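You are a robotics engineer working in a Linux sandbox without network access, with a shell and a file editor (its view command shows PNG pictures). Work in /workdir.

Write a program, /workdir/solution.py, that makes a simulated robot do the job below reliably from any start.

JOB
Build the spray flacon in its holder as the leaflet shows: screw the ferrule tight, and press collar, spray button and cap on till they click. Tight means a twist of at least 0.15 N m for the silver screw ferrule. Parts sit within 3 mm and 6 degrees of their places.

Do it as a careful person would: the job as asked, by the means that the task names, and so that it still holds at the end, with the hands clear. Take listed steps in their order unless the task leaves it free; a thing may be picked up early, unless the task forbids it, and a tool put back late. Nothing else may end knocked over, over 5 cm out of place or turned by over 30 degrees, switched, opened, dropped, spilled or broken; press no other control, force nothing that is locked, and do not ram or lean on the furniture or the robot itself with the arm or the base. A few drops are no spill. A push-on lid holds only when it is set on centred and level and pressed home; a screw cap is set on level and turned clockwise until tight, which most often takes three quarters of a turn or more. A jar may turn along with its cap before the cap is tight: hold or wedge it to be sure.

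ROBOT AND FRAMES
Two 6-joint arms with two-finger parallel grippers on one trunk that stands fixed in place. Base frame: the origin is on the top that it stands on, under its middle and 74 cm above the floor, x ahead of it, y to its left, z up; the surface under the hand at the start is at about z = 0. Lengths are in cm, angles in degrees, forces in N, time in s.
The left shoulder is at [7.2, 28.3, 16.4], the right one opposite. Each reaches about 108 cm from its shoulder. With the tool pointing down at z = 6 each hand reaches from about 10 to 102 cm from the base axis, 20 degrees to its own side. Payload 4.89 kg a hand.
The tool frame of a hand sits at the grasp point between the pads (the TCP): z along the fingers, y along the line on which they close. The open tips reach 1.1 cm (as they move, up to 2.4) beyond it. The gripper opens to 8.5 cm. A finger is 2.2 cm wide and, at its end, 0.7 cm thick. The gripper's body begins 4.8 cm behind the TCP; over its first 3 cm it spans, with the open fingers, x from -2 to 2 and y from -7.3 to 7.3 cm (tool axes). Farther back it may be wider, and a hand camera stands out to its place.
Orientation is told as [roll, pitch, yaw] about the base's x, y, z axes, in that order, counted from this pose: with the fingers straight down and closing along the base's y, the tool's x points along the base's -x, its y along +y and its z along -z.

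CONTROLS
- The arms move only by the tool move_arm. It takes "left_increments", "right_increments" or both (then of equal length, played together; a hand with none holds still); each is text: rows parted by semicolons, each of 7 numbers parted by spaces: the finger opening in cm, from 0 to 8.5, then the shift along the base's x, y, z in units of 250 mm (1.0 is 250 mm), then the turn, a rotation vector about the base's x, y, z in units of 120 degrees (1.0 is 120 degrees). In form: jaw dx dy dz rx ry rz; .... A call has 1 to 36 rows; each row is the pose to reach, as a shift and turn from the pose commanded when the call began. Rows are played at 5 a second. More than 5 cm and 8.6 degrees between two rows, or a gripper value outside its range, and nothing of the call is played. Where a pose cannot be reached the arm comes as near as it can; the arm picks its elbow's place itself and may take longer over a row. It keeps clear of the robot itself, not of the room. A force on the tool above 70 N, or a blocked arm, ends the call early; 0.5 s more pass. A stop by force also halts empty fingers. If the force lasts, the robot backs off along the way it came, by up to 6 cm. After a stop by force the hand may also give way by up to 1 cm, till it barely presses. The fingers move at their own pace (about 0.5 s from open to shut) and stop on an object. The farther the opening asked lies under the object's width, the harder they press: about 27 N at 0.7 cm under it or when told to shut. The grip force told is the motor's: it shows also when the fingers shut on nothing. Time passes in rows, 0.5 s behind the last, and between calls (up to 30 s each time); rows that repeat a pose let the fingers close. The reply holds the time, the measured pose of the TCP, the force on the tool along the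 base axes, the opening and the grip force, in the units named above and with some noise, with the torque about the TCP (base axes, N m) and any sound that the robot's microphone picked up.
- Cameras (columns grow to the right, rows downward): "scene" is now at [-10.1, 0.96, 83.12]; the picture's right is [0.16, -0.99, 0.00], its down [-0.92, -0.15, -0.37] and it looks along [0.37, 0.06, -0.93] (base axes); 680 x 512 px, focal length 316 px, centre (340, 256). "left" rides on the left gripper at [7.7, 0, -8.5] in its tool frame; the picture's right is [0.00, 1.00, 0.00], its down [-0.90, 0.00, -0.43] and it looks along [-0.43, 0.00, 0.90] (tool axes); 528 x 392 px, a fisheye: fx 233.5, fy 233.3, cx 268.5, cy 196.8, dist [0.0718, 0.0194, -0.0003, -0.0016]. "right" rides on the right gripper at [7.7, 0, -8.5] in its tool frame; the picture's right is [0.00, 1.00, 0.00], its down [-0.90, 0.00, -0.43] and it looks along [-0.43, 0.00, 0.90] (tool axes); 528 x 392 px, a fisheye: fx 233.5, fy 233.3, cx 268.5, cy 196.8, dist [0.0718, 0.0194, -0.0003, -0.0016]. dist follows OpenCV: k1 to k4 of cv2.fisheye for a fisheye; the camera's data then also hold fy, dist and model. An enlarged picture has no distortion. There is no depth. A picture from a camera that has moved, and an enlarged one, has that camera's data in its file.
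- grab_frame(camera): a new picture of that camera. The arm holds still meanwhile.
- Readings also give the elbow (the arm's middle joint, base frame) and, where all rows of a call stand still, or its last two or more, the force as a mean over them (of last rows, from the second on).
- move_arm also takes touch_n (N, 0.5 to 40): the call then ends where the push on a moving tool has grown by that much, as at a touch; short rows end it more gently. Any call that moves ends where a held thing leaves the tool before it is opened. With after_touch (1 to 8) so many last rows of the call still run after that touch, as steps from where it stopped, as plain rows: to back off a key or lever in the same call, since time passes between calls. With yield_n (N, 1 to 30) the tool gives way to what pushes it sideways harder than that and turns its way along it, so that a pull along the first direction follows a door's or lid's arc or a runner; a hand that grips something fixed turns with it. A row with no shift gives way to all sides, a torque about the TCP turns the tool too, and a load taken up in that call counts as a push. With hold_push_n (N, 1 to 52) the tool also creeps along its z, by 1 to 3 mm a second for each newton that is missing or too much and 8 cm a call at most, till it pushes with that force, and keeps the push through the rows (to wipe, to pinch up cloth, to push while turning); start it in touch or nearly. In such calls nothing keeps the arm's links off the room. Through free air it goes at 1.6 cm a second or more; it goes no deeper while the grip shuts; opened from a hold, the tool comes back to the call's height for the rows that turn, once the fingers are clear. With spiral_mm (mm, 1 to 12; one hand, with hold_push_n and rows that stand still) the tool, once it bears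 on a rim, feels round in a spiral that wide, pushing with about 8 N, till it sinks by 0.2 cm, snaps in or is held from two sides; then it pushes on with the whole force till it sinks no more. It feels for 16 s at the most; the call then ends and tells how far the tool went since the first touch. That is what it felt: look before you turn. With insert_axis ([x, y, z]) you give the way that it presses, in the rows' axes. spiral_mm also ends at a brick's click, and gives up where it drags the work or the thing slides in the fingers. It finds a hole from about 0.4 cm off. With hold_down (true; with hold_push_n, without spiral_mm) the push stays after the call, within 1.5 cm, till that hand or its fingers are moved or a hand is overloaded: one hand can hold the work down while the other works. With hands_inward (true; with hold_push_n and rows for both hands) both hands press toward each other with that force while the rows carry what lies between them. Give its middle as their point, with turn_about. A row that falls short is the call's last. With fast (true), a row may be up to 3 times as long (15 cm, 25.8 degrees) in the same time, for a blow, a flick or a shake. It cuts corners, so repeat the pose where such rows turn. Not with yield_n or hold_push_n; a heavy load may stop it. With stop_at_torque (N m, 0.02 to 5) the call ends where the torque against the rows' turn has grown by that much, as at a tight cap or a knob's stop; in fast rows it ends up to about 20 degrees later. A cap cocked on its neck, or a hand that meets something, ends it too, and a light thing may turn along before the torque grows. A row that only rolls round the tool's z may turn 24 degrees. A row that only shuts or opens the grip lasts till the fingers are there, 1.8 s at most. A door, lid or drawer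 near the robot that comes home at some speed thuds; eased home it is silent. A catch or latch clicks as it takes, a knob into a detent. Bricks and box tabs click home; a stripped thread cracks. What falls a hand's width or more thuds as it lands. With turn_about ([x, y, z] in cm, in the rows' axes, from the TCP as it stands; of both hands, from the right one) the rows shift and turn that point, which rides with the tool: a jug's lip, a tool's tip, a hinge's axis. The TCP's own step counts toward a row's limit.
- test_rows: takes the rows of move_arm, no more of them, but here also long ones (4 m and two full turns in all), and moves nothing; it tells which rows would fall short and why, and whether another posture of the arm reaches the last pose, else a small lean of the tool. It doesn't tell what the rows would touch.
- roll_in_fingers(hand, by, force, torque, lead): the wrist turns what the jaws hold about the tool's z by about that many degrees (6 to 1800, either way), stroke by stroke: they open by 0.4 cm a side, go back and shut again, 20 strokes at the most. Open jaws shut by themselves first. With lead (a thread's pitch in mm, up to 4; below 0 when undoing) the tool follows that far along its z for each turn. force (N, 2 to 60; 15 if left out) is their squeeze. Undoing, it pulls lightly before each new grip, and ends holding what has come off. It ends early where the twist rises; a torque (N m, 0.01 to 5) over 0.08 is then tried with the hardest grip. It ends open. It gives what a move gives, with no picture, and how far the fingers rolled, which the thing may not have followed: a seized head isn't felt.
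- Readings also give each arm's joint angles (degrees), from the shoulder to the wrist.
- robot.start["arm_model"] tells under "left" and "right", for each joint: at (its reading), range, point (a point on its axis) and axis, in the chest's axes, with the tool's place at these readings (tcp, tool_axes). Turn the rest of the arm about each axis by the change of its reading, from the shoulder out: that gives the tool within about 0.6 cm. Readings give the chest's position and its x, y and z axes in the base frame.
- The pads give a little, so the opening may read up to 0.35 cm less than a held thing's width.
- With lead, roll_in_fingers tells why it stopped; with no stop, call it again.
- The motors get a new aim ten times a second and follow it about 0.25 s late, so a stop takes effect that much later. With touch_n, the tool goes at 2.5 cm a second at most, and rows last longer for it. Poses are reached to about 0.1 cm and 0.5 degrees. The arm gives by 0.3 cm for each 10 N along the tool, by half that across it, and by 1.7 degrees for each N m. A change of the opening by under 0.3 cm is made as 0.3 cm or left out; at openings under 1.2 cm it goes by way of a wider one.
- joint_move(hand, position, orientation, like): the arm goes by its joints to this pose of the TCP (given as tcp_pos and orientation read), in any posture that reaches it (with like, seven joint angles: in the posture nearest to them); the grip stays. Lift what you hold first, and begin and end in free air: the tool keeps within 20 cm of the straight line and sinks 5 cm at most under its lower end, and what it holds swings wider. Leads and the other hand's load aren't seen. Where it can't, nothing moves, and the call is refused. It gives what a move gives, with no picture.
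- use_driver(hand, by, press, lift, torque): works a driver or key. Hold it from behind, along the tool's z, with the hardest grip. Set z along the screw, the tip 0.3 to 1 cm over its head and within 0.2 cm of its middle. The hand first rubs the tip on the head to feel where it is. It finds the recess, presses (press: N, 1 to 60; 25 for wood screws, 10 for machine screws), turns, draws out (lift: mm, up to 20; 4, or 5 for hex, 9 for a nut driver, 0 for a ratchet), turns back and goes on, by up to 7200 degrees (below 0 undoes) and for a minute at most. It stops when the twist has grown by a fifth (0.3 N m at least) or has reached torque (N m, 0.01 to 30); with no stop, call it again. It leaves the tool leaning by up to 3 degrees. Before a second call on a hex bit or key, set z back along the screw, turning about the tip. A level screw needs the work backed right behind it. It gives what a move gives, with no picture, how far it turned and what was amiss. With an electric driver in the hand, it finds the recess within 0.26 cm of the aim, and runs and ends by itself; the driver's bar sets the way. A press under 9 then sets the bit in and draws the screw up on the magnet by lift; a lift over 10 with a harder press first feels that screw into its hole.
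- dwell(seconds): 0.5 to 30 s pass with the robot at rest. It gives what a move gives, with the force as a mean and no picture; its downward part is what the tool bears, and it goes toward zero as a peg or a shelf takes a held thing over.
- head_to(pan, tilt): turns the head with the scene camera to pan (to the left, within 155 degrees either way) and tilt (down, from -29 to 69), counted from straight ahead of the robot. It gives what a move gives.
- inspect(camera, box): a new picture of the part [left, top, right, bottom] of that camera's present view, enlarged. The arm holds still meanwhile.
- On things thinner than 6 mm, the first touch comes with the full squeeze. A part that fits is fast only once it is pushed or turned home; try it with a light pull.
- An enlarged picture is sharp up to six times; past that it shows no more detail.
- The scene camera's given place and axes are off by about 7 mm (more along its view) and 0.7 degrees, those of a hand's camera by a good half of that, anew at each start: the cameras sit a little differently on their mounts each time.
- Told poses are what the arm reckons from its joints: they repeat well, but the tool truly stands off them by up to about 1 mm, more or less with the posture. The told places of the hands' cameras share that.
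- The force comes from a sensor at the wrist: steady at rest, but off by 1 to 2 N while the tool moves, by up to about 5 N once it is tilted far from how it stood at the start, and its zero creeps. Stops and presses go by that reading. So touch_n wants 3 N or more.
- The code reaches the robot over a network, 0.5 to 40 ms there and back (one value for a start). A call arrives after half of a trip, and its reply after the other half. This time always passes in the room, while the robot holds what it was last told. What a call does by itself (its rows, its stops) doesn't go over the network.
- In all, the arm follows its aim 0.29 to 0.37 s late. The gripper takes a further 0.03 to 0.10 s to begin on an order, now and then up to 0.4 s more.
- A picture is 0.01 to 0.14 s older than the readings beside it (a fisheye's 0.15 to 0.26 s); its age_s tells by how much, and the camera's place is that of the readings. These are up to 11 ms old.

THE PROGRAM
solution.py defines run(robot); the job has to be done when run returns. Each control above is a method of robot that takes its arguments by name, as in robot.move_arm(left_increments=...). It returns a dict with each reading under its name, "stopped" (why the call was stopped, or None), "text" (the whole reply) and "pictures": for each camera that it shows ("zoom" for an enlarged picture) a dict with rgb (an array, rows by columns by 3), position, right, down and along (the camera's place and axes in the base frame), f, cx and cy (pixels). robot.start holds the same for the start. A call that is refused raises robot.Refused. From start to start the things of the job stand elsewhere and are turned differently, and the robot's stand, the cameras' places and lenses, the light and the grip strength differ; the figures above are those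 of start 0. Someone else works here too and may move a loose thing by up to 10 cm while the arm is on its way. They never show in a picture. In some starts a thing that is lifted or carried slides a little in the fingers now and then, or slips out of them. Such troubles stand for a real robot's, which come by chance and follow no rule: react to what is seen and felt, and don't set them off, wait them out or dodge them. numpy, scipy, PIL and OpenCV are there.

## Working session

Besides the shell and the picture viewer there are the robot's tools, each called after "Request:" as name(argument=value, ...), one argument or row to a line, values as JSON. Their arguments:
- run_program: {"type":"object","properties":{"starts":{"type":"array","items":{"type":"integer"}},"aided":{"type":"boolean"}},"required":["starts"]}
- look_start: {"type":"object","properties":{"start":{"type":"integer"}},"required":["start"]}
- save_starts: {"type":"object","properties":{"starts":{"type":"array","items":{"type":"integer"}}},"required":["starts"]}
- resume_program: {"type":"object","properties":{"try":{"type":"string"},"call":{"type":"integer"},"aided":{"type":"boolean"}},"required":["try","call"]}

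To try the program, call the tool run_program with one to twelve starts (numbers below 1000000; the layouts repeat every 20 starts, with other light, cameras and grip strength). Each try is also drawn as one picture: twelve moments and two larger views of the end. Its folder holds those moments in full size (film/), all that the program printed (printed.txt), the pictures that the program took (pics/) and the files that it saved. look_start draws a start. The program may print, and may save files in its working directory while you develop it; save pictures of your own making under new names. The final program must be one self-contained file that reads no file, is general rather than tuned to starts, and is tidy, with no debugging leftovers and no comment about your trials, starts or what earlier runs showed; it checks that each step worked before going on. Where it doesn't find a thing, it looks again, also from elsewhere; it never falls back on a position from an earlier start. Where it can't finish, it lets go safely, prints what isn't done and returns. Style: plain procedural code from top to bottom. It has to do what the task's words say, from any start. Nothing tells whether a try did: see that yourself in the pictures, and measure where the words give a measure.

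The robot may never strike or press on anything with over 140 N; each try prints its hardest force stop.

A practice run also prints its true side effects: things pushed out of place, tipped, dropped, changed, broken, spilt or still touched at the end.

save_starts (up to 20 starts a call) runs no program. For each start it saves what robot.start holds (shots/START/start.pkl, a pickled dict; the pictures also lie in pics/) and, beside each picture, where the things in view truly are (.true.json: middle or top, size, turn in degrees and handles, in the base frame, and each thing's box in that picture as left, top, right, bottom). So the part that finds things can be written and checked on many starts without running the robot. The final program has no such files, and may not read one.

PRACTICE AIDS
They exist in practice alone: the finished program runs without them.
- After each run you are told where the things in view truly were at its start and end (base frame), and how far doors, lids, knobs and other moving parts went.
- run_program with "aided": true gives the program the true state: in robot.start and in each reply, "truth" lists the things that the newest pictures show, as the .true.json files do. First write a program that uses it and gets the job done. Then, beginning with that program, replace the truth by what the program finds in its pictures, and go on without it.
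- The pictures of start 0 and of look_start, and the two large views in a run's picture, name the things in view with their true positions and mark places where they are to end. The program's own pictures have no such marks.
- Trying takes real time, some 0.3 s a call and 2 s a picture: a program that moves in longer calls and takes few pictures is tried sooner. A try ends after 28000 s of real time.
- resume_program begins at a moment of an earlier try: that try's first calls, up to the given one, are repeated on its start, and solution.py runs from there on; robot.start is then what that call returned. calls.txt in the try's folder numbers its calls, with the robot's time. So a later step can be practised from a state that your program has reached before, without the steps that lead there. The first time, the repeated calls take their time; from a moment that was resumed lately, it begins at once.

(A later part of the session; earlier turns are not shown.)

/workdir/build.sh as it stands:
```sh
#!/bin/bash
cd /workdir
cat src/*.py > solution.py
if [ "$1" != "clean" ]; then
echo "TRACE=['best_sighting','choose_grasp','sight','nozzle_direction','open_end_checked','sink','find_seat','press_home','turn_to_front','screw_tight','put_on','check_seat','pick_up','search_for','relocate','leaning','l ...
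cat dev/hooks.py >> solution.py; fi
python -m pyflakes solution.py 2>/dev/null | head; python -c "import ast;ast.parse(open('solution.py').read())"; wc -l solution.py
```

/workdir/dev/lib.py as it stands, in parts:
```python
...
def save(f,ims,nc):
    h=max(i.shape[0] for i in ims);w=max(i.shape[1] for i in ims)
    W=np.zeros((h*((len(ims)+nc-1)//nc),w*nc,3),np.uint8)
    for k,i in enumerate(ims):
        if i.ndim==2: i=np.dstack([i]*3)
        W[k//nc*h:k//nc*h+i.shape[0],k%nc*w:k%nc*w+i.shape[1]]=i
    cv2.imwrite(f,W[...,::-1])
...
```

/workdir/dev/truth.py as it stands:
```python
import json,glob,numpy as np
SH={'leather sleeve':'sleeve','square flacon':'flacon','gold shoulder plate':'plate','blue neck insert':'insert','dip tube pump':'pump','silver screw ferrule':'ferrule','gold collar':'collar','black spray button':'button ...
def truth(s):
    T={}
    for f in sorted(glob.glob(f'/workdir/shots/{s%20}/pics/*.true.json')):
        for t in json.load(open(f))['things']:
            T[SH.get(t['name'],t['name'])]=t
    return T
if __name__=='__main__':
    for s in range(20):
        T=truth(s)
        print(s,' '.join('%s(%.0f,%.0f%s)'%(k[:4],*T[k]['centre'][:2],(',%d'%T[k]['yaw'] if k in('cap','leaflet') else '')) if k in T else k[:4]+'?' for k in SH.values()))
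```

```bash
cd /workdir && cat src/h_build.py; cat dev/askew.py
```

```text
# ---------------------------------------------------------------- building

def stack_top():
    return max([length('holder')] + [SEATS[name] + length(name) for name in STATE['built']])


def seated(name, yaw=None):
    """The part at its place on what is built so far."""
    holder = THINGS['holder']
    shift, turned = STATE['lean']
    yaw = yaw_of(holder) + turned if yaw is None else yaw
    return name, np.r_[holder[1][:2] + shift, SEATS[name] + length(name) / 2], turn('z', yaw)


def built_things():
    return [THINGS[name] for name in ['holder'] + STATE['built']]


def pose_for(middle, yaw):
    """The hand's pose that brings the held part's middle to a point."""
    return np.r_[middle - carried([0, 0, 0, yaw, 0], STATE['held'])[1], yaw, 0]


def front():
    """The direction of the flacon's front, which faces the robot."""
    return 180 + wrap(yaw_of(seated('flacon')) - 90, 180)


def placing_pose(name):
    """The hand's pose that puts the held part on its seat, turned as the leaflet shows it."""
    hand, target = STATE['hand'], seated(name)
    own = yaw_of(carried([0, 0, 0, 0, 0], STATE['held']))
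    if name == 'ferrule':
        yaws = [heading(hand, target[1]) + 150]
    elif name == 'button':
        yaws = front() - own + np.array([0, 90])
    elif name == 'cap':
        yaws = front() - own + np.arange(0, 360, 60)
    elif is_round(name):
        yaws = np.arange(0, 360, 30)
    else:
        yaws = yaw_of(target) - own + np.array([0, 180])
    columns = obstacles('holder')
    options = []
    for rank, yaw in enumerate(yaws):
        yaw = within_wrist(hand, target[1], yaw)
        if yaw is not None:
            pose = pose_for(target[1], yaw)
            cost = crowding(hand_balls(hand, raised(pose, 1), STATE['width'] + 1.4), columns)
            options.append((rank if name == 'button' else cost + abs(yaw - arm()['pose'][3]) / 1000, pose))
    return min(options, key=lambda option: option[0])[1]


def above_seat():
    """How far the held part's foot is above its seat."""
    name, middle, _ = in_hand()
    return middle[2] - length(name) / 2 - SEATS[name]


def measure_in_hand():
    """Corrects from a picture how the part sits in the fingers, in which it may have slid; True if its mark shows."""
    position, rotation = measured()
    thing = name, middle, _ = in_hand()
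    view = close_look(thing)
    freedom = [[*rotation[:, 1] / 10, 0, 0, 0], [0, 0, .5, 0, 0, 0]] + [[0, 0, 0, 0, 0, 3]] * (not is_round(name))
    others = fingers() + built_things()
    fits = [refine(view, shifted(thing, [0, 0, -slid, 0, 0, 0]), freedom, others) for slid in np.arange(0, 1.3, .25)]
    score, thing = max(fits, key=lambda fit: fit[0] - .05 * abs(fit[1][1][2] - middle[2]))
    mark = MARKS[name](view, thing) if name in MARKS else None
    if mark is not None:
        change = wrap(mark - yaw_of(thing))
        thing = shifted(thing, [0, 0, 0, 0, 0, change if abs(change) > 5 else change / 3])
    if score > .3:
        STATE['held'] = name, (thing[1] - position) @ rotation, rotation.T @ thing[2]
    return score > .3 and mark is not None


def sink(name):
    """Lowers the held part till it is borne; True if that is at its seat, or its catch or thread."""
    for force in (5, 9):
        move([raised(arm()['pose'], -above_seat() + CATCHES.get(name, 0) - .6)], step=.3, touch_n=force)
        if not still_held():
            return False
        if above_seat() < CATCHES.get(name, 0) + .2:
            return True
    measure_in_hand()
    return above_seat() < CATCHES.get(name, 0) + .2


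def find_seat(name, yaw):
    """Sinks the held part onto its seat; where it catches on a rim, tries again beside that place."""
    for dx, dy in ((0, 0), (0, 0), (.1, 0), (-.1, 0), (0, .1), (0, -.1)):
        goal = pose_for(seated(name)[1] + [dx, dy, 0], yaw)
        glide([at_height(goal, arm()['pose'][2])])
        if sink(name):
            return True
        if not still_held():
            return False
        move([raised(arm()['pose'], .3)])
    move([at_height(pose_for(seated(name)[1], yaw), arm()['pose'][2])])
    move(hold=3, hold_push_n=8, spiral_mm=4)
    return still_held() and sink(name)


def turn_to_front(name):
    """Turns the button or cap on its catch till its mark is seen at the front; False if this grip will not do."""
    for _ in range(4):
        seen = measure_in_hand()
        error = wrap(front() - yaw_of(in_hand()), 60 if name == 'cap' else 360)
        if not seen or abs(error) > 45:
            return False
        if abs(error) < 1.5:
            return True
        move([pose_for(in_hand()[1], arm()['pose'][3] + error)], swing=4)
    return False


def press_home():
    """Presses the held part down till it clicks."""
    for force in (14, 24, 34):
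        if not STATE['clicked'] and still_held():
            move([raised(arm()['pose'], -max(above_seat(), 0) - .2 - force / STIFFNESS)], step=.2, touch_n=force)
    return STATE['clicked']


def stroke(by, **options):
    """Turns the gripped ferrule; how far it went clockwise, and whether the twist stopped it."""
    start = arm()['pose']
    move([start - [0, 0, 0, by, 0]], **options)
    return start[3] - arm()['pose'][3], 'torque' in str(STATE['reply']['stopped'])


def grip_afresh(wound):
    """Opens, winds the wrist that far anticlockwise from its middle and takes the ferrule again."""
    move(jaw=STATE['width'] + 1.4, hold=1)
    ferrule = shifted(seated('ferrule'), [0, 0, .2, 0, 0, 0])
    glide([grasp_pose(ferrule, heading(STATE['hand'], ferrule[1]) + wound, STATE['width'])], swing=20)
    move(jaw=0, hold=2)
    return holds(STATE['width'])


def screw_tight():
    """Turns the ferrule clockwise, stroke by stroke, till the twist is well over what tight asks."""
    turned, snug = 0, False
    for _ in range(12):
        if snug:
            more, stopped = stroke(90, swing=3, stop_at_torque=TIGHT)
        else:
            more, stopped = stroke(288, swing=8, hold_push_n=4, stop_at_torque=.08)
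        turned += more
        if snug and stopped:
            if turned > THREAD_ANGLE * .7:
                return True
            # Binding so early means that it is cocked: back it off till it lies level again.
            while turned > -45 and grip_afresh(-150):
                turned += min(-45, stroke(max(-288, -turned - 60), swing=8)[0])
            turned = 0
        snug = stopped and not snug
        if not grip_afresh(150):
            break
    let_go()
    raise RuntimeError('the ferrule does not get tight')


def put_on(name):
    """Sets the held part on its seat and makes it fast; True if that is done."""
    if on_thread():
        return grip_afresh(150) and screw_tight()
    goal = placing_pose(name)
    arrived = travel(raised(goal, stack_top() - SEATS[name] + 1.5))
    if not still_held() or not arrived:
        return False
    measure_in_hand()
    yaw = placing_pose(name)[3] if name in MARKS or not is_round(name) else goal[3]
    STATE['clicked'] = False
    if not find_seat(name, yaw):
        return False
    if name == 'ferrule':
        return screw_tight()
    if name in MARKS and not turn_to_front(name) and still_held():
        let_go()
        return False
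    return press_home() if name in CLICKING else True


def check_seat(name):
    """Looks at the part just let go; if it sits right, its place guides the next one."""
    expected = seated(name)
    for _ in viewpoints(name, (90, -90, 180)):
        others = built_things() + fingers()
        view = look(expected[1] + [0, 0, length(name) / 2 - 1], 70)
        score, thing = locate(view, expected, .25, others)
        shift = thing[1][:2] - THINGS['holder'][1][:2]
        if score > .35 and np.linalg.norm(shift) < .33:
            STATE['lean'] = np.clip(shift, -.13, .13), wrap(yaw_of(thing) - yaw_of(THINGS['holder']), 180)
            return True
    return False


def put_aside():
    """Lifts the held part off the flacon and stands it on free table, the pump in its stand."""
    STATE['upset'] = True
    move([raised(arm()['pose'], max(1, stack_top() + 1.5 - surface(in_hand())[:, 2].min()))], step=1.5)
    if still_held():
        start = arm()['pose']
        ends = settings(STATE['hand'], STATE['held'], start, STATE['width'], start[4], obstacles())
        set_down(next((end for end in ends[:30] if reachable(route(end))), STATE['taken_at']))


def mount(name):
    """Picks a part up and puts it on, again and again till it sits."""
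    for _ in range(12):
        if pick_up(name) and put_on(name):
            let_go()
            if check_seat(name) or name in CATCHES:
                THINGS[name] = seated(name)
                STATE['built'].append(name)
                return
            STATE['upset'] = True
        elif still_held():
            put_aside()
    raise RuntimeError('the %s does not go on' % name)


def set_up(robot):
    start = robot.start
    THINGS.clear()
    STATE.update(robot=robot, reply=start, held=None, width=0, clicked=False, built=[], overviews=[], surveyed={},
                 lean=(np.zeros(2), 0), clutter=[np.zeros((0, 3))] * 2, upset=False, missed=[], failed=[])
    for hand in ('left', 'right'):
        STATE['hand'] = hand
        lens = start['pictures'][hand]
        camera = measured()[1].T @ np.c_[lens['right'], lens['down'], lens['along']], lens
        ARMS[hand] = {'jaw': 8.5, 'pose': np.zeros(5), 'mount': np.zeros(6), 'camera': camera, 'offsets': [],
                      'base': np.add(start['arm_model'][hand]['point'][0], start['chest position'])[:2]}
        adopt_measured_pose()
        if hand == 'left':
            park()
    feet = [('mast', (0, 0))] + [('arm base', ARMS[hand]['base']) for hand in ARMS]
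    STATE['own body'] = [(name, np.r_[xy, length(name) / 2], np.eye(3)) for name, xy in feet]
    move([at_height(arm()['pose'], 36)])


def run(robot):
    set_up(robot)
    try:
        survey()
        for name in ORDER:
            mount(name)
    except (RuntimeError, robot.Refused) as trouble:
        print('Stopped: %s.' % trouble)
        if still_held():
            put_aside()
    move([raised(arm()['pose'], 8)])
    missing = [name for name in ORDER if name not in STATE['built']]
    print('Not mounted: %s.' % ', '.join(missing) if missing else 'The flacon is built.')
SHAPES['flacon'] = SHAPES['flacon'][:3] + [(3.68, 5.92, 1.8, 1.6, .05, 1)]
def bend_map(view, blur):
    """Edge direction as a complex number of twice its angle, with a length near 1 on clear edges."""
    blur = max(.8, round(blur * 2) / 2)
    if blur not in view['bend']:
        soft = cv2.GaussianBlur(view['root'], (0, 0), blur)
        g = (cv2.Sobel(soft, cv2.CV_32F, 1, 0) + 1j * cv2.Sobel(soft, cv2.CV_32F, 0, 1)) * blur / 8
        field = (g * g).sum(2) / ((abs(g) ** 2).sum(2) + .15 ** 2)
        if 'known' in view:
            apart, direction = view['known']
            direction = direction * (apart < 2 * blur + 2)
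            field -= SUP * direction * np.maximum((field * direction.conj()).real, 0)
        view['bend'][blur] = field
    return view['bend'][blur]
SUP=1
def discount(view, things):
    """Leaves the edges of known things out of a picture's edge directions."""
    points, tangents = map(np.vstack, zip(*[edges(thing, view['eye'], things) for thing in things]))
    points, tangents = np.vstack([points + s * tangents for s in (-.25, 0, .25)]), np.vstack([tangents] * 3)
    pixels = project(view, points)
    shown = in_picture(view, pixels)
    known = np.zeros(view['rgb'].shape[:2], complex)
    known[tuple(np.rint(pixels[shown]).astype(int).T[::-1])] = (normals(view, points, tangents)[shown] @ [1, 1j]) ** 2
    apart, nearest = distance_transform_edt(known == 0, return_indices=True)
    view.update(known=(apart, known[tuple(nearest)]), bend={})


def borne_poses(name, point, reach, cells):
    near = [thing for thing in all_but(name) if np.linalg.norm(thing[1] - point) < 20]
    relief = (np.any([inside(thing, cells) for thing in near], axis=0) * cells[..., 2]).max(2)
    shifts = np.stack(np.mgrid[-reach:reach:.5, -reach:reach:.5], -1).reshape(-1, 2)
    shifts = shifts[np.hypot(*shifts.T) < reach]
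    own = surface((name, np.zeros(3), np.eye(3)))
    for k in range(112 if name in ('flacon','pump') else 150):
        for roll in [0] if is_round(name) else range(0, 180, 18):
            rotation = turn('ZYZ', [137.5 * k, np.degrees(np.arccos(1 - k / 74.5)), roll - 137.5 * k])
            points = own @ rotation.T
            under = np.take(relief, np.add.outer(*(np.rint(xy * 4 + 32).astype(int) @ [128, 1] for xy in (shifts, points[:, :2]))))
            yield rotation, np.c_[shifts + point[:2], (under - points[:, 2]).max(1)]



def agreement(views, thing, changes, blur):
    """How well the pictures' edges agree with a thing after each of many shifts and turns."""
    name, middle, rotation = thing
    score = 0
    for view in views:
        points, tangents = (a[::2] for a in edges(thing, view['eye']))
        direction = (normals(view, points, tangents) @ [1, -1j]) ** 2
        moved = points + changes[:, None, :3]
        if changes.shape[1] > 3: moved = moved + np.cross(np.radians(changes[:, None, 3:]), points - middle)
        field = bend_map(view, blur * scale(view, THINGS['holder'][1]))
        score = score + (lookup(view, field, project(view, moved)) * direction).real.sum(1) / len(points) ** POW / 100 ** (1 - POW)
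    return score / len(views)
POW=1
def polish(views, thing, sched=((.3,1),(.3,.7),(.2,.5),(.15,.35),(.1,.25),(.1,.15),(.07,.1))):
    rng = np.random.default_rng(0)
    for blur, size in sched:
        changes = rng.normal(size=(200, 6)) * size * [.3, .3, .3, 6, 6, 6]; changes[0] = 0
        score = agreement(views, thing, changes, blur)
        thing = shifted(thing, changes[np.argsort(-score)[:6]].mean(0))
    return agreement(views, thing, np.zeros((1, 3)), blur)[0], thing

def likeliest_pose(views, name, point, reach, top=50, blur=.3, lam=.5, pos=.2, truths=(), **kw):
    globals().update(kw)
    others = all_but(name)
    t0=time.time()
    corner = np.r_[point[:2] - 16, 0]
    cells = np.stack(np.mgrid[:32:.25, :32:.25, :24:.25], -1) + corner
    hull = 0
    for view in views:
        discount(view, others)
        own = coloured(view, name)
        for thing in others + view['robot']:
            body = silhouette(view, [thing], .2)
            if own[body].sum() > .5 * body.sum(): own = own & ~body
        hull = hull + lookup(view, pos * own - (view['table'] & ~own), project(view, cells)) / len(views)
    own = surface((name, np.zeros(3), np.eye(3))); own = .85 * own[np.linspace(0, len(own) - 1, 40).astype(int)]
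    def fill_of(middles, rotation):
        return hull.take(np.add.outer(*(np.rint(p * 4).astype(int) @ [128 * 96, 96, 1] for p in (middles - corner, own @ rotation.T))), mode='clip').mean(1)
    cands = [(rotation, middles, fill_of(middles, rotation)) for rotation, middles in borne_poses(name, point, reach, cells[:, :, :56])]
    best=max(c[2].max() for c in cands)
    t1=time.time(); n=0; rough=[]
    for rotation, middles, fill in cands:
        keep = fill > best - .3
        if not keep.any(): continue
        middles, fill = middles[keep], fill[keep]; n+=len(middles)
        score = lam * fill + agreement(views, (name, middles.mean(0), rotation), middles - middles.mean(0), blur)
        rough.append((score.max(), (name, middles[score.argmax()], rotation)))
    rough.sort(key=lambda f: -f[0])
    t2=time.time()
    def fin(rank,s,thing):
        e, thing = polish(views, thing); f=fill_of(thing[1][None], thing[2])[0]
        return (e+lam*f, e, s, rank, thing, f)
    fits=[fin(rank,s,thing) for rank,(s, thing) in enumerate(rough[:top])]
    tf=max((fin(-1,0,t) for t in truths),key=lambda f:f[0])
    return sorted(fits,key=lambda f:-f[0])[:2]+[tf], rough, 'times %.0f %.0f %.0f n %d fill %.2f'%(t1-t0,t2-t1,time.time()-t2,n,best)
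```

```bash
cd /workdir && ./build.sh clean && cp solution.py dev/solution_030_clean.py && grep -n "truth\|open(\|pickle" solution.py
```

```text
1549 solution.py
```

Request:
run_program(
  starts=[300,301,302,303,304,305,306,307,308,309,310,311],
  aided=false,
)

```text
start 300: the program ran to its end; ended at 363 s after 209 calls; force stops 0; side effects: none; picture: runs/030_start300/film.png
truly, at the start (base frame, cm): leather sleeve middle [25.2, 13.1, 1.8], turned -178.0 degrees; square flacon middle [35.7, -6.0, 4.5], turned -8.0 degrees; gold shoulder plate middle [41.0, 0.1, 0.6], turned 173.0 degrees; blue neck insert middle [27.6, 18.5, 0.8], turned 151.0 degrees; dip tube pump middle [42.0, 20.5, 5.8], turned -90.0 degrees; silver screw ferrule middle [23.6, -8.2, 1.3], turned -94.0 degrees; gold collar middle [23.8, 0.2, 1.6], turned -23.0 degrees; walnut cap middle [37.0, -20.8, 1.9], turned 65.0 degrees; flacon leaflet middle [56.2, 7.8, 13.3], turned -90.0 degrees; red hose coupling middle [37.9, 48.5, 0.8], turned -90.0 degrees; red hose coupling middle [37.9, 58.5, 0.8], turned -90.0 degrees; blue hose coupling middle [37.9, 66.5, 0.8], turned -90.0 degrees
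truly, at the end (base frame, cm): leather sleeve middle [33.0, 6.5, 2.6], turned -91.0 degrees; square flacon middle [33.1, 6.4, 5.7], turned -91.0 degrees; gold shoulder plate middle [33.0, 6.4, 8.1], turned 89.0 degrees; blue neck insert middle [33.0, 6.4, 10.0], turned 152.0 degrees; dip tube pump middle [33.0, 6.4, 7.7], turned -104.0 degrees; gold collar middle [33.1, 6.4, 10.3], turned -22.0 degrees; walnut cap middle [33.1, 6.4, 11.8], turned 88.0 degrees; flacon leaflet middle [56.2, 7.8, 13.3], turned -90.0 degrees
The flacon is built.

start 301: the program ran to its end; ended at 473 s after 273 calls; force stops 0; side effects: none; picture: runs/030_start301/film.png
truly, at the start (base frame, cm): leather sleeve middle [46.1, 37.5, 1.8], turned 71.0 degrees; square flacon middle [21.5, -1.4, 4.5], turned -118.0 degrees; gold shoulder plate middle [29.3, 29.9, 0.6], turned -38.0 degrees; blue neck insert middle [12.9, 29.8, 0.8], turned 120.0 degrees; dip tube pump middle [42.0, 20.5, 5.8], turned -90.0 degrees; silver screw ferrule middle [29.2, -19.9, 1.3], turned -104.0 degrees; gold collar middle [30.3, -4.9, 1.6], turned -10.0 degrees; black spray button middle [27.1, 21.9, 0.7], turned -46.0 degrees; walnut cap middle [35.7, -17.3, 1.9], turned 81.0 degrees; flacon leaflet middle [56.7, 6.8, 13.3], turned -95.0 degrees; red hose coupling middle [37.9, 48.5, 0.8], turned -90.0 degrees; red hose coupling middle [37.9, 58.5, 0.8], turned -90.0 degrees; blue hose coupling middle [37.9, 66.5, 0.8], turned -90.0 degrees
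truly, at the end (base frame, cm): leather sleeve middle [33.0, 6.5, 2.6], turned 89.0 degrees; square flacon middle [33.1, 6.6, 5.7], turned -91.0 degrees; gold shoulder plate middle [33.1, 6.5, 8.1], turned -91.0 degrees; blue neck insert middle [33.1, 6.6, 10.0], turned 103.0 degrees; dip tube pump middle [33.1, 6.6, 7.7], turned -94.0 degrees; silver screw ferrule middle [33.1, 6.6, 10.4], turned 21.0 degrees; gold collar middle [33.1, 6.6, 10.3], turned -11.0 degrees; black spray button middle [33.1, 6.6, 12.9], turned -88.0 degrees; walnut cap middle [33.1, 6.6, 11.8], turned 32.0 degrees; flacon leaflet middle [56.7, 6.8, 13.3], turned -95.0 degrees
The flacon is built.

start 302: the program ran to its end; ended at 513 s after 286 calls; force stops 0; side effects: none; picture: runs/030_start302/film.png
truly, at the start (base frame, cm): leather sleeve middle [22.4, 23.4, 1.8], turned 126.0 degrees; square flacon middle [28.1, 10.6, 4.5], turned 49.0 degrees; gold shoulder plate middle [19.3, 7.3, 0.6], turned 154.0 degrees; blue neck insert middle [27.4, -19.0, 0.8], turned -167.0 degrees; dip tube pump middle [37.0, 10.5, 5.8], turned -90.0 degrees; silver screw ferrule middle [32.4, -19.0, 1.3], turned 159.0 degrees; gold collar middle [8.6, -1.1, 1.6], turned 166.0 degrees; black spray button middle [18.1, -29.3, 0.7], turned -22.0 degrees; walnut cap middle [28.8, -40.6, 1.9], turned 44.0 degrees; flacon leaflet middle [49.9, -14.2, 13.3], turned -85.0 degrees; red hose coupling middle [32.9, 38.5, 0.8], turned -90.0 degrees; red hose coupling middle [32.9, 48.5, 0.8], turned -90.0 degrees
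truly, at the end (base frame, cm): leather sleeve middle [28.0, -3.5, 2.6], turned 90.0 degrees; square flacon middle [28.0, -3.6, 5.7], turned 90.0 degrees; gold shoulder plate middle [27.9, -3.6, 8.1], turned 90.0 degrees; dip tube pump middle [27.9, -3.6, 7.7], turned -92.0 degrees; gold collar middle [28.0, -3.6, 10.3], turned -178.0 degrees; walnut cap middle [28.0, -3.6, 11.8], turned 33.0 degrees; flacon leaflet middle [49.9, -14.2, 13.3], turned -85.0 degrees
The flacon is built.

start 303: the program ran to its end; ended at 414 s after 237 calls; force stops 0; side effects: none; picture: runs/030_start303/film.png
truly, at the start (base frame, cm): leather sleeve middle [46.9, 22.2, 1.8], turned -5.0 degrees; square flacon middle [24.5, 23.1, 4.5], turned 104.0 degrees; gold shoulder plate middle [4.2, 9.9, 0.6], turned -57.0 degrees; blue neck insert middle [37.5, 12.8, 0.8], turned -28.0 degrees; dip tube pump middle [37.0, 20.5, 5.8], turned -90.0 degrees; silver screw ferrule middle [14.7, -6.1, 1.3], turned 178.0 degrees; gold collar middle [15.4, -13.1, 1.6], turned 135.0 degrees; black spray button middle [30.8, -24.4, 0.7], turned 131.0 degrees; walnut cap middle [16.5, 6.8, 1.9], turned -53.0 degrees; flacon leaflet middle [53.9, -6.6, 13.3], turned -88.0 degrees; red hose coupling middle [32.9, 48.5, 0.8], turned -90.0 degrees; red hose coupling middle [32.9, 58.5, 0.8], turned -90.0 degrees; blue hose coupling middle [32.9, 66.5, 0.8], turned -90.0 degrees
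truly, at the end (base frame, cm): leather sleeve middle [28.0, 6.5, 2.6], turned -91.0 degrees; square flacon middle [28.0, 6.5, 5.7], turned 90.0 degrees; gold shoulder plate middle [28.0, 6.5, 8.1], turned -91.0 degrees; blue neck insert middle [28.0, 6.5, 10.0], turned -29.0 degrees; dip tube pump middle [28.0, 6.5, 7.7], turned -90.0 degrees; silver screw ferrule middle [28.0, 6.5, 10.4], turned -25.0 degrees; gold collar middle [28.0, 6.5, 10.3], turned 135.0 degrees; black spray button middle [28.0, 6.5, 12.9], turned -88.0 degrees; walnut cap middle [28.0, 6.5, 11.8], turned -24.0 degrees; flacon leaflet middle [53.9, -6.6, 13.3], turned -88.0 degrees
The plate has slipped out of the fingers.
The flacon is built.

start 304: the program ran to its end; ended at 408 s after 235 calls; force stops 0; side effects: none; picture: runs/030_start304/film.png
truly, at the start (base frame, cm): leather sleeve middle [20.0, 8.9, 1.8], turned -102.0 degrees; square flacon middle [22.9, -12.3, 4.5], turned 140.0 degrees; gold shoulder plate middle [39.5, -9.0, 0.6], turned -41.0 degrees; blue neck insert middle [28.8, -24.1, 0.8], turned -94.0 degrees; dip tube pump middle [37.0, 10.5, 5.8], turned -90.0 degrees; silver screw ferrule middle [12.0, -25.2, 1.3], turned -57.0 degrees; gold collar middle [14.7, -1.5, 1.6], turned -168.0 degrees; black spray button middle [31.6, 7.7, 0.7], turned 41.0 degrees; walnut cap middle [35.9, -22.7, 1.9], turned -80.0 degrees; flacon leaflet middle [54.8, -13.6, 13.3], turned -92.0 degrees
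truly, at the end (base frame, cm): leather sleeve middle [28.0, -3.5, 2.6], turned -90.0 degrees; square flacon middle [28.1, -3.6, 5.7], turned 90.0 degrees; gold shoulder plate middle [28.1, -3.6, 8.1], turned -90.0 degrees; dip tube pump middle [28.1, -3.6, 7.7], turned -89.0 degrees; gold collar middle [28.1, -3.6, 10.3], turned -167.0 degrees; walnut cap middle [28.1, -3.6, 11.8], turned -91.0 degrees; flacon leaflet middle [54.8, -13.6, 13.3], turned -92.0 degrees
The flacon is built.

start 305: the program ran to its end; ended at 467 s after 264 calls; force stops 0; side effects: none; picture: runs/030_start305/film.png
truly, at the start (base frame, cm): leather sleeve middle [10.2, 21.6, 1.8], turned -53.0 degrees; square flacon middle [30.3, -2.0, 4.5], turned 8.0 degrees; gold shoulder plate middle [21.1, -13.5, 0.6], turned -58.0 degrees; blue neck insert middle [16.4, -6.0, 0.8], turned -114.0 degrees; dip tube pump middle [32.0, 15.5, 5.8], turned -90.0 degrees; silver screw ferrule middle [30.8, 11.5, 1.3], turned -168.0 degrees; gold collar middle [9.8, -18.1, 1.6], turned 7.0 degrees; black spray button middle [11.8, 9.6, 0.7], turned 43.0 degrees; walnut cap middle [16.6, -31.4, 1.9], turned 54.0 degrees; flacon leaflet middle [49.4, -4.6, 13.3], turned -93.0 degrees
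truly, at the end (base frame, cm): leather sleeve middle [23.0, 1.5, 2.6], turned 90.0 degrees; square flacon middle [23.1, 1.5, 5.7], turned 89.0 degrees; gold shoulder plate middle [23.0, 1.5, 8.1], turned -91.0 degrees; blue neck insert middle [23.1, 1.5, 10.0], turned -125.0 degrees; dip tube pump middle [23.1, 1.5, 7.7], turned -64.0 degrees; silver screw ferrule middle [23.1, 1.5, 10.4], turned -33.0 degrees; gold collar middle [23.1, 1.5, 10.3], turned -46.0 degrees; black spray button middle [23.1, 1.5, 12.9], turned -91.0 degrees; walnut cap middle [23.1, 1.5, 11.8], turned 27.0 degrees; flacon leaflet middle [49.4, -4.6, 13.3], turned -93.0 degrees
The plate has slipped out of the fingers.
The flacon is built.

start 306: the program ran to its end; ended at 395 s after 226 calls; force stops 0; side effects: none; picture: runs/030_start306/film.png
truly, at the start (base frame, cm): leather sleeve middle [40.0, 13.8, 1.8], turned -149.0 degrees; square flacon middle [20.6, 3.8, 4.5], turned 81.0 degrees; gold shoulder plate middle [36.3, 27.1, 0.6], turned -75.0 degrees; blue neck insert middle [24.6, 17.9, 0.8], turned 117.0 degrees; dip tube pump middle [47.0, 10.5, 5.8], turned -90.0 degrees; silver screw ferrule middle [29.8, -1.7, 1.3], turned 49.0 degrees; gold collar middle [22.8, -22.6, 1.6], turned 90.0 degrees; walnut cap middle [21.2, -3.9, 1.9], turned 126.0 degrees; flacon leaflet middle [60.3, 2.4, 13.3], turned -89.0 degrees; red hose coupling middle [42.9, 38.5, 0.8], turned -90.0 degrees; red hose coupling middle [42.9, 48.5, 0.8], turned -90.0 degrees; blue hose coupling middle [42.9, 56.5, 0.8], turned -90.0 degrees
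truly, at the end (base frame, cm): leather sleeve middle [38.0, -3.5, 2.6], turned -90.0 degrees; square flacon middle [38.0, -3.6, 5.7], turned 90.0 degrees; gold shoulder plate middle [38.0, -3.5, 8.1], turned -90.0 degrees; blue neck insert middle [38.1, -3.6, 10.0], turned 132.0 degrees; dip tube pump middle [38.1, -3.6, 7.7], turned -91.0 degrees; silver screw ferrule middle [38.0, -3.6, 10.4], turned -108.0 degrees; gold collar middle [38.0, -3.6, 10.3], turned 90.0 degrees; walnut cap middle [38.0, -3.6, 11.8], turned 152.0 degrees; flacon leaflet middle [60.3, 2.4, 13.3], turned -89.0 degrees
The flacon is built.

start 307: the program ran to its end; ended at 361 s after 210 calls; force stops 0; side effects: none; picture: runs/030_start307/film.png
truly, at the start (base frame, cm): leather sleeve middle [47.3, 31.5, 1.8], turned 123.0 degrees; square flacon middle [36.4, 25.5, 4.5], turned 140.0 degrees; gold shoulder plate middle [29.7, -8.7, 0.6], turned 153.0 degrees; blue neck insert middle [22.3, 5.5, 0.8], turned 53.0 degrees; dip tube pump middle [47.0, 15.5, 5.8], turned -90.0 degrees; silver screw ferrule middle [42.7, -11.0, 1.3], turned -108.0 degrees; gold collar middle [17.5, -1.9, 1.6], turned 53.0 degrees; black spray button middle [48.3, -18.7, 0.7], turned -86.0 degrees; walnut cap middle [27.8, 6.6, 1.9], turned -92.0 degrees; flacon leaflet middle [62.3, -1.8, 13.3], turned -88.0 degrees; red hose coupling middle [42.9, 43.5, 0.8], turned -90.0 degrees; red hose coupling middle [42.9, 53.5, 0.8], turned -90.0 degrees; blue hose coupling middle [42.9, 61.5, 0.8], turned -90.0 degrees
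truly, at the end (base frame, cm): leather sleeve middle [38.0, 1.5, 2.6], turned 89.0 degrees; square flacon middle [38.0, 1.5, 5.7], turned 89.0 degrees; gold shoulder plate middle [38.1, 1.5, 8.1], turned 89.0 degrees; blue neck insert middle [38.0, 1.5, 10.0], turned 37.0 degrees; dip tube pump middle [38.0, 1.5, 7.7], turned -90.0 degrees; silver screw ferrule middle [38.0, 1.5, 10.4], turned 26.0 degrees; gold collar middle [38.0, 1.5, 10.3], turned 38.0 degrees; black spray button middle [38.0, 1.5, 12.9], turned -90.0 degrees; walnut cap middle [38.0, 1.5, 11.8], turned -90.0 degrees; flacon leaflet middle [62.3, -1.8, 13.3], turned -88.0 degrees
The flacon is built.

start 308: the program ran to its end; ended at 403 s after 239 calls; force stops 0; side effects: none; picture: runs/030_start308/film.png
truly, at the start (base frame, cm): leather sleeve middle [11.4, 26.1, 1.8], turned -83.0 degrees; square flacon middle [38.0, 30.5, 4.5], turned 120.0 degrees; gold shoulder plate middle [34.5, 40.7, 0.6], turned -53.0 degrees; blue neck insert middle [21.7, 18.7, 0.8], turned -126.0 degrees; dip tube pump middle [47.0, 25.5, 5.8], turned -90.0 degrees; silver screw ferrule middle [30.3, -5.5, 1.3], turned -169.0 degrees; gold collar middle [56.2, -7.1, 1.6], turned -169.0 degrees; black spray button middle [49.1, 6.0, 0.7], turned -156.0 degrees; walnut cap middle [28.2, 17.0, 1.9], turned -146.0 degrees; red hose coupling middle [42.9, 63.5, 0.8], turned -90.0 degrees; red hose coupling middle [42.9, 53.5, 0.8], turned -90.0 degrees; blue hose coupling middle [42.9, 71.5, 0.8], turned -90.0 degrees; flacon leaflet middle [64.2, 22.0, 13.3], turned -90.0 degrees
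truly, at the end (base frame, cm): leather sleeve middle [38.0, 11.5, 2.6], turned -91.0 degrees; square flacon middle [38.0, 11.6, 5.7], turned 89.0 degrees; gold shoulder plate middle [38.0, 11.6, 8.1], turned -91.0 degrees; blue neck insert middle [38.0, 11.6, 10.0], turned -115.0 degrees; dip tube pump middle [38.1, 11.5, 7.7], turned -92.0 degrees; gold collar middle [38.0, 11.6, 10.3], turned -167.0 degrees; black spray button middle [38.1, 11.5, 12.9], turned -89.0 degrees; walnut cap middle [38.0, 11.6, 11.8], turned -151.0 degrees; flacon leaflet middle [64.2, 22.0, 13.3], turned -90.0 degrees
The flacon is built.

start 309: the program ran to its end; ended at 437 s after 231 calls; force stops 0; side effects: none; picture: runs/030_start309/film.png
truly, at the start (base frame, cm): leather sleeve middle [33.1, -7.9, 1.8], turned 91.0 degrees; square flacon middle [42.9, 20.7, 4.5], turned -48.0 degrees; gold shoulder plate middle [10.6, -0.9, 0.6], turned 142.0 degrees; blue neck insert middle [20.8, 3.8, 0.8], turned -80.0 degrees; dip tube pump middle [32.0, 5.5, 5.8], turned -90.0 degrees; silver screw ferrule middle [6.1, -9.0, 1.3], turned -61.0 degrees; gold collar middle [4.4, -21.1, 1.6], turned 46.0 degrees; black spray button middle [33.2, -17.9, 0.7], turned -165.0 degrees; walnut cap middle [17.9, -23.0, 1.9], turned -72.0 degrees; flacon leaflet middle [48.7, -7.9, 13.3], turned -92.0 degrees
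truly, at the end (base frame, cm): leather sleeve middle [23.0, -8.5, 2.6], turned 90.0 degrees; square flacon middle [23.1, -8.4, 5.7], turned -90.0 degrees; gold shoulder plate middle [23.1, -8.4, 8.1], turned -90.0 degrees; blue neck insert middle [23.1, -8.4, 10.0], turned -78.0 degrees; dip tube pump middle [23.1, -8.4, 7.7], turned -92.0 degrees; silver screw ferrule middle [23.1, -8.4, 10.4], turned 17.0 degrees; gold collar middle [23.1, -8.4, 10.3], turned 61.0 degrees; black spray button middle [23.1, -8.4, 12.9], turned -88.0 degrees; walnut cap middle [23.1, -8.4, 11.8], turned -89.0 degrees; flacon leaflet middle [48.7, -7.9, 13.3], turned -92.0 degrees
The flacon is built.

start 310: the program ran to its end; ended at 365 s after 220 calls; force stops 0; side effects: none; picture: runs/030_start310/film.png
truly, at the start (base frame, cm): leather sleeve middle [40.8, 13.1, 1.8], turned 6.0 degrees; square flacon middle [24.5, -6.9, 4.5], turned 172.0 degrees; gold shoulder plate middle [29.3, 11.5, 0.6], turned -122.0 degrees; blue neck insert middle [49.2, 28.1, 0.8], turned 174.0 degrees; dip tube pump middle [47.0, 15.5, 5.8], turned -90.0 degrees; silver screw ferrule middle [48.8, -2.7, 1.3], turned 152.0 degrees; gold collar middle [18.1, -14.8, 1.6], turned 47.0 degrees; black spray button middle [29.3, -23.4, 0.7], turned -122.0 degrees; walnut cap middle [20.1, 2.7, 1.9], turned -89.0 degrees; flacon leaflet middle [63.9, -4.4, 13.3], turned -85.0 degrees; red hose coupling middle [42.9, 43.5, 0.8], turned -90.0 degrees; red hose coupling middle [42.9, 53.5, 0.8], turned -90.0 degrees; blue hose coupling middle [42.9, 61.5, 0.8], turned -90.0 degrees
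truly, at the end (base frame, cm): leather sleeve middle [38.0, 1.5, 2.6], turned 90.0 degrees; square flacon middle [38.1, 1.5, 5.7], turned 90.0 degrees; gold shoulder plate middle [38.1, 1.5, 8.1], turned -90.0 degrees; blue neck insert middle [38.1, 1.5, 10.0], turned 175.0 degrees; dip tube pump middle [38.1, 1.5, 7.7], turned -89.0 degrees; silver screw ferrule middle [38.1, 1.5, 10.4], turned -104.0 degrees; gold collar middle [38.1, 1.5, 10.3], turned 46.0 degrees; black spray button middle [38.1, 1.5, 12.9], turned -90.0 degrees; walnut cap middle [38.1, 1.5, 11.8], turned -90.0 degrees; flacon leaflet middle [63.9, -4.4, 13.3], turned -85.0 degrees
The flacon is built.

start 311: the program ran to its end; ended at 427 s after 242 calls; force stops 0; side effects: none; picture: runs/030_start311/film.png
truly, at the start (base frame, cm): leather sleeve middle [26.7, -6.2, 1.8], turned 56.0 degrees; square flacon middle [49.5, 27.3, 4.5], turned -28.0 degrees; gold shoulder plate middle [28.8, 17.6, 0.6], turned 26.0 degrees; blue neck insert middle [31.8, -13.0, 0.8], turned -172.0 degrees; dip tube pump middle [47.0, 15.5, 5.8], turned -90.0 degrees; silver screw ferrule middle [15.0, 16.0, 1.3], turned 155.0 degrees; gold collar middle [24.8, 9.8, 1.6], turned 131.0 degrees; black spray button middle [31.7, 11.5, 0.7], turned -89.0 degrees; walnut cap middle [29.7, -22.9, 1.9], turned 100.0 degrees; flacon leaflet middle [53.6, -10.3, 13.3], turned -101.0 degrees; red hose coupling middle [42.9, 43.5, 0.8], turned -90.0 degrees; red hose coupling middle [42.9, 53.5, 0.8], turned -90.0 degrees; blue hose coupling middle [42.9, 61.5, 0.8], turned -90.0 degrees
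truly, at the end (base frame, cm): leather sleeve middle [38.0, 1.5, 2.6], turned 89.0 degrees; square flacon middle [38.0, 1.4, 5.7], turned -91.0 degrees; gold shoulder plate middle [38.0, 1.5, 8.1], turned 88.0 degrees; blue neck insert middle [38.0, 1.5, 10.0], turned -172.0 degrees; dip tube pump middle [38.0, 1.4, 7.7], turned -91.0 degrees; gold collar middle [38.0, 1.4, 10.3], turned 55.0 degrees; black spray button middle [38.0, 1.4, 12.9], turned -89.0 degrees; walnut cap middle [38.0, 1.4, 11.8], turned 90.0 degrees; flacon leaflet middle [53.6, -10.3, 13.3], turned -101.0 degrees
The flacon is built.
```

```bash
cd /workdir && ls runs/030_start303 runs/030_start303/pics | head -100; tail -32 runs/030_start303/calls.txt | cut -c1-220
```

```text
runs/030_start303:
calls.txt
film
film.png
pics
printed.txt
solution.py

runs/030_start303/pics:
000_left.json
000_left.png
000_right.json
000_right.png
000_scene.json
000_scene.png
007_zoom.json
007_zoom.png
011_zoom.json
011_zoom.png
014_zoom.json
014_zoom.png
017_zoom.json
017_zoom.png
020_zoom.json
020_zoom.png
022_zoom.json
022_zoom.png
025_zoom.json
025_zoom.png
028_zoom.json
028_zoom.png
036_zoom.json
036_zoom.png
038_zoom.json
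038_zoom.png
041_zoom.json
041_zoom.png
044_zoom.json
044_zoom.png
048_zoom.json
048_zoom.png
051_zoom.json
051_zoom.png
057_zoom.json
057_zoom.png
063_zoom.json
063_zoom.png
066_zoom.json
066_zoom.png
070_zoom.json
070_zoom.png
075_zoom.json
075_zoom.png
081_zoom.json
081_zoom.png
084_zoom.json
084_zoom.png
088_zoom.json
088_zoom.png
093_zoom.json
093_zoom.png
100_zoom.json
100_zoom.png
103_zoom.json
103_zoom.png
108_zoom.json
108_zoom.png
113_zoom.json
113_zoom.png
117_zoom.json
117_zoom.png
120_zoom.json
120_zoom.png
125_zoom.json
125_zoom.png
131_zoom.json
131_zoom.png
134_zoom.json
134_zoom.png
137_zoom.json
137_zoom.png
142_zoom.json
142_zoom.png
148_zoom.json
148_zoom.png
151_zoom.json
151_zoom.png
155_zoom.json
155_zoom.png
159_zoom.json
159_zoom.png
181_zoom.json
181_zoom.png
184_zoom.json
184_zoom.png
187_zoom.json
187_zoom.png
192_zoom.json
192_zoom.png
200_zoom.json
206 367.5 s move_arm
207 367.5 s test_rows
208 367.6 s test_rows
209 372.9 s move_arm
210 376.0 s move_arm
211 376.0 s inspect
212 377.6 s move_arm
213 378.7 s move_arm
214 382.4 s move_arm
215 384.5 s move_arm
216 385.8 s move_arm
217 387.2 s move_arm
218 388.2 s test_rows
219 391.1 s move_arm
220 391.2 s inspect
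221 392.6 s inspect
222 392.8 s inspect
223 394.4 s move_arm
224 396.8 s move_arm
225 396.9 s inspect
226 398.9 s move_arm
227 399.7 s move_arm
228 402.4 s move_arm
229 402.5 s inspect
230 404.1 s move_arm
231 407.3 s move_arm
232 410.2 s move_arm
233 410.2 s inspect
234 411.8 s move_arm
235 413.2 s move_arm
236 413.3 s inspect
237 414.5 s move_arm
```

View /workdir/runs/030_start303/film.png

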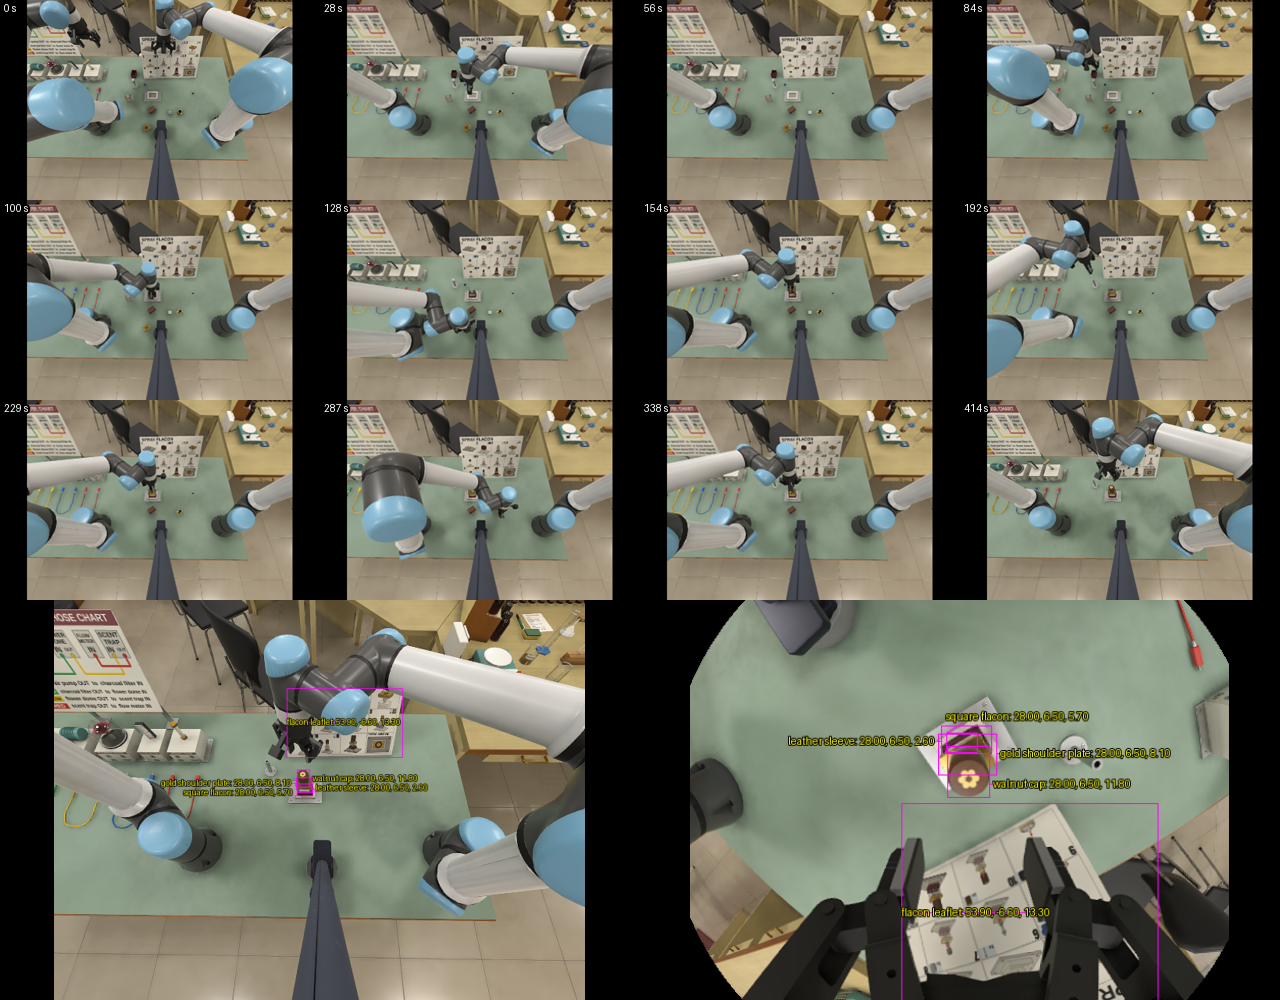

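```bash
cd /workdir && cat dev/lib.py | head -60; python - <<'E'
from PIL import Image
import glob
fs=[f'runs/030_start303/pics/{n}_zoom.png' for n in (220,221,222,225,229,233,236)]
ims=[Image.open(f).convert('RGB').resize((400,400)) for f in fs]
W=Image.new('RGB',(1600,800))
for i,im in enumerate(ims): W.paste(im,(400*(i%4),400*(i//4)))
W.save('pics/m.png')
E
```

```text
import sys,glob,json,pickle,time
sys.path.insert(0,'/workdir/dev')
from truth import truth
for f in sorted(glob.glob('/workdir/src/*.py')): exec(compile(open(f).read(),f,'exec'))
np.set_printoptions(suppress=True,linewidth=200,precision=3)
def load(f):
    d=json.load(open(f[:-4]+'.json')); d={k:(np.array(v) if isinstance(v,list) else v) for k,v in d.items()}
    d['rgb']=cv2.imread(f)[...,::-1].copy(); return d
def overlay(view,things,sc=2,im=None,col=(255,0,0),others=()):
    if im is None: im=cv2.resize(view['rgb'],None,fx=sc,fy=sc,interpolation=cv2.INTER_CUBIC)
    for t in things:
        for u in project(view,edges(t,view['eye'],others)[0]): 
            if abs(u).max()<5000: cv2.circle(im,(int((u[0]+.5)*sc*16-8),int((u[1]+.5)*sc*16-8)),14,col,-1,cv2.LINE_AA,4)
    return im
def save(f,ims,nc):
    h=max(i.shape[0] for i in ims);w=max(i.shape[1] for i in ims)
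    W=np.zeros((h*((len(ims)+nc-1)//nc),w*nc,3),np.uint8)
    for k,i in enumerate(ims):
        if i.ndim==2: i=np.dstack([i]*3)
        W[k//nc*h:k//nc*h+i.shape[0],k%nc*w:k%nc*w+i.shape[1]]=i
    cv2.imwrite(f,W[...,::-1])
def true_thing(n,t):
    R=turn('z',t['yaw'])
    if n=='cap' and t['tilt']>45: R=R@turn('y',-90)
    z={'cap':1.95,'pump':5.75}.get(n,length(n)/2)
    return (n,np.array([*t['centre'][:2],z]),R)
def getrun(d):
    d=glob.glob(f'/workdir/runs/{d}*')[0]
    L=pickle.load(open(d+'/log.pkl','rb'))['log']; F=sorted(glob.glob(d+'/pics/*_zoom.png'))[-len(L):]
    for l,f in zip(L,F): l['file']=f
    if '015_' in d:
        off=np.mean([l['told'][0]-(l['tool'][0]+l['tool'][1]@[7.7,0,-8.5]) for l in L],0)
        for l in L:
            l['told']=(l['told'][0]-off,l['told'][1])
            l['things']={k:(t[0],t[1]-off*[1,1,0],t[2]) for k,t in l['things'].items()}
    return L
def getview(l):
    d=load(l['file']); d['position']=l['told'][0]
    return dict(make_view(d,l['mount']),robot=[('palm',l['tool'][0]-5*l['tool'][1][:,2],l['tool'][1])]+getfingers(l)+[(n,np.r_[xy,length(n)/2],np.eye(3)) for n,xy in (('mast',(0,0)),('arm base',(6,42)),('arm base',(6,-42)))])
def getfingers(l):
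    p,R=l['tool']; w=l['width']
    return [('finger',p+R@[0,s*(w/2+.35),tip_reach(w)-2],R) for s in(-1,1)]
def inhand(l):
    p,R=l['tool']; n,m,Q=l['held']; return (n,p+R@m,R@Q)
def label(im,s):
    im=np.ascontiguousarray(im); cv2.putText(im,s,(4,16),0,.55,(0,0,0),3); cv2.putText(im,s,(4,16),0,.55,(255,255,0),1); return imTraceback (most recent call last):
  File "<stdin>", line 4, in <module>
    fp = builtins.open(filename, "rb")
FileNotFoundError: [Errno 2] No such file or directory: 'runs/030_start303/pics/220_zoom.png'
```

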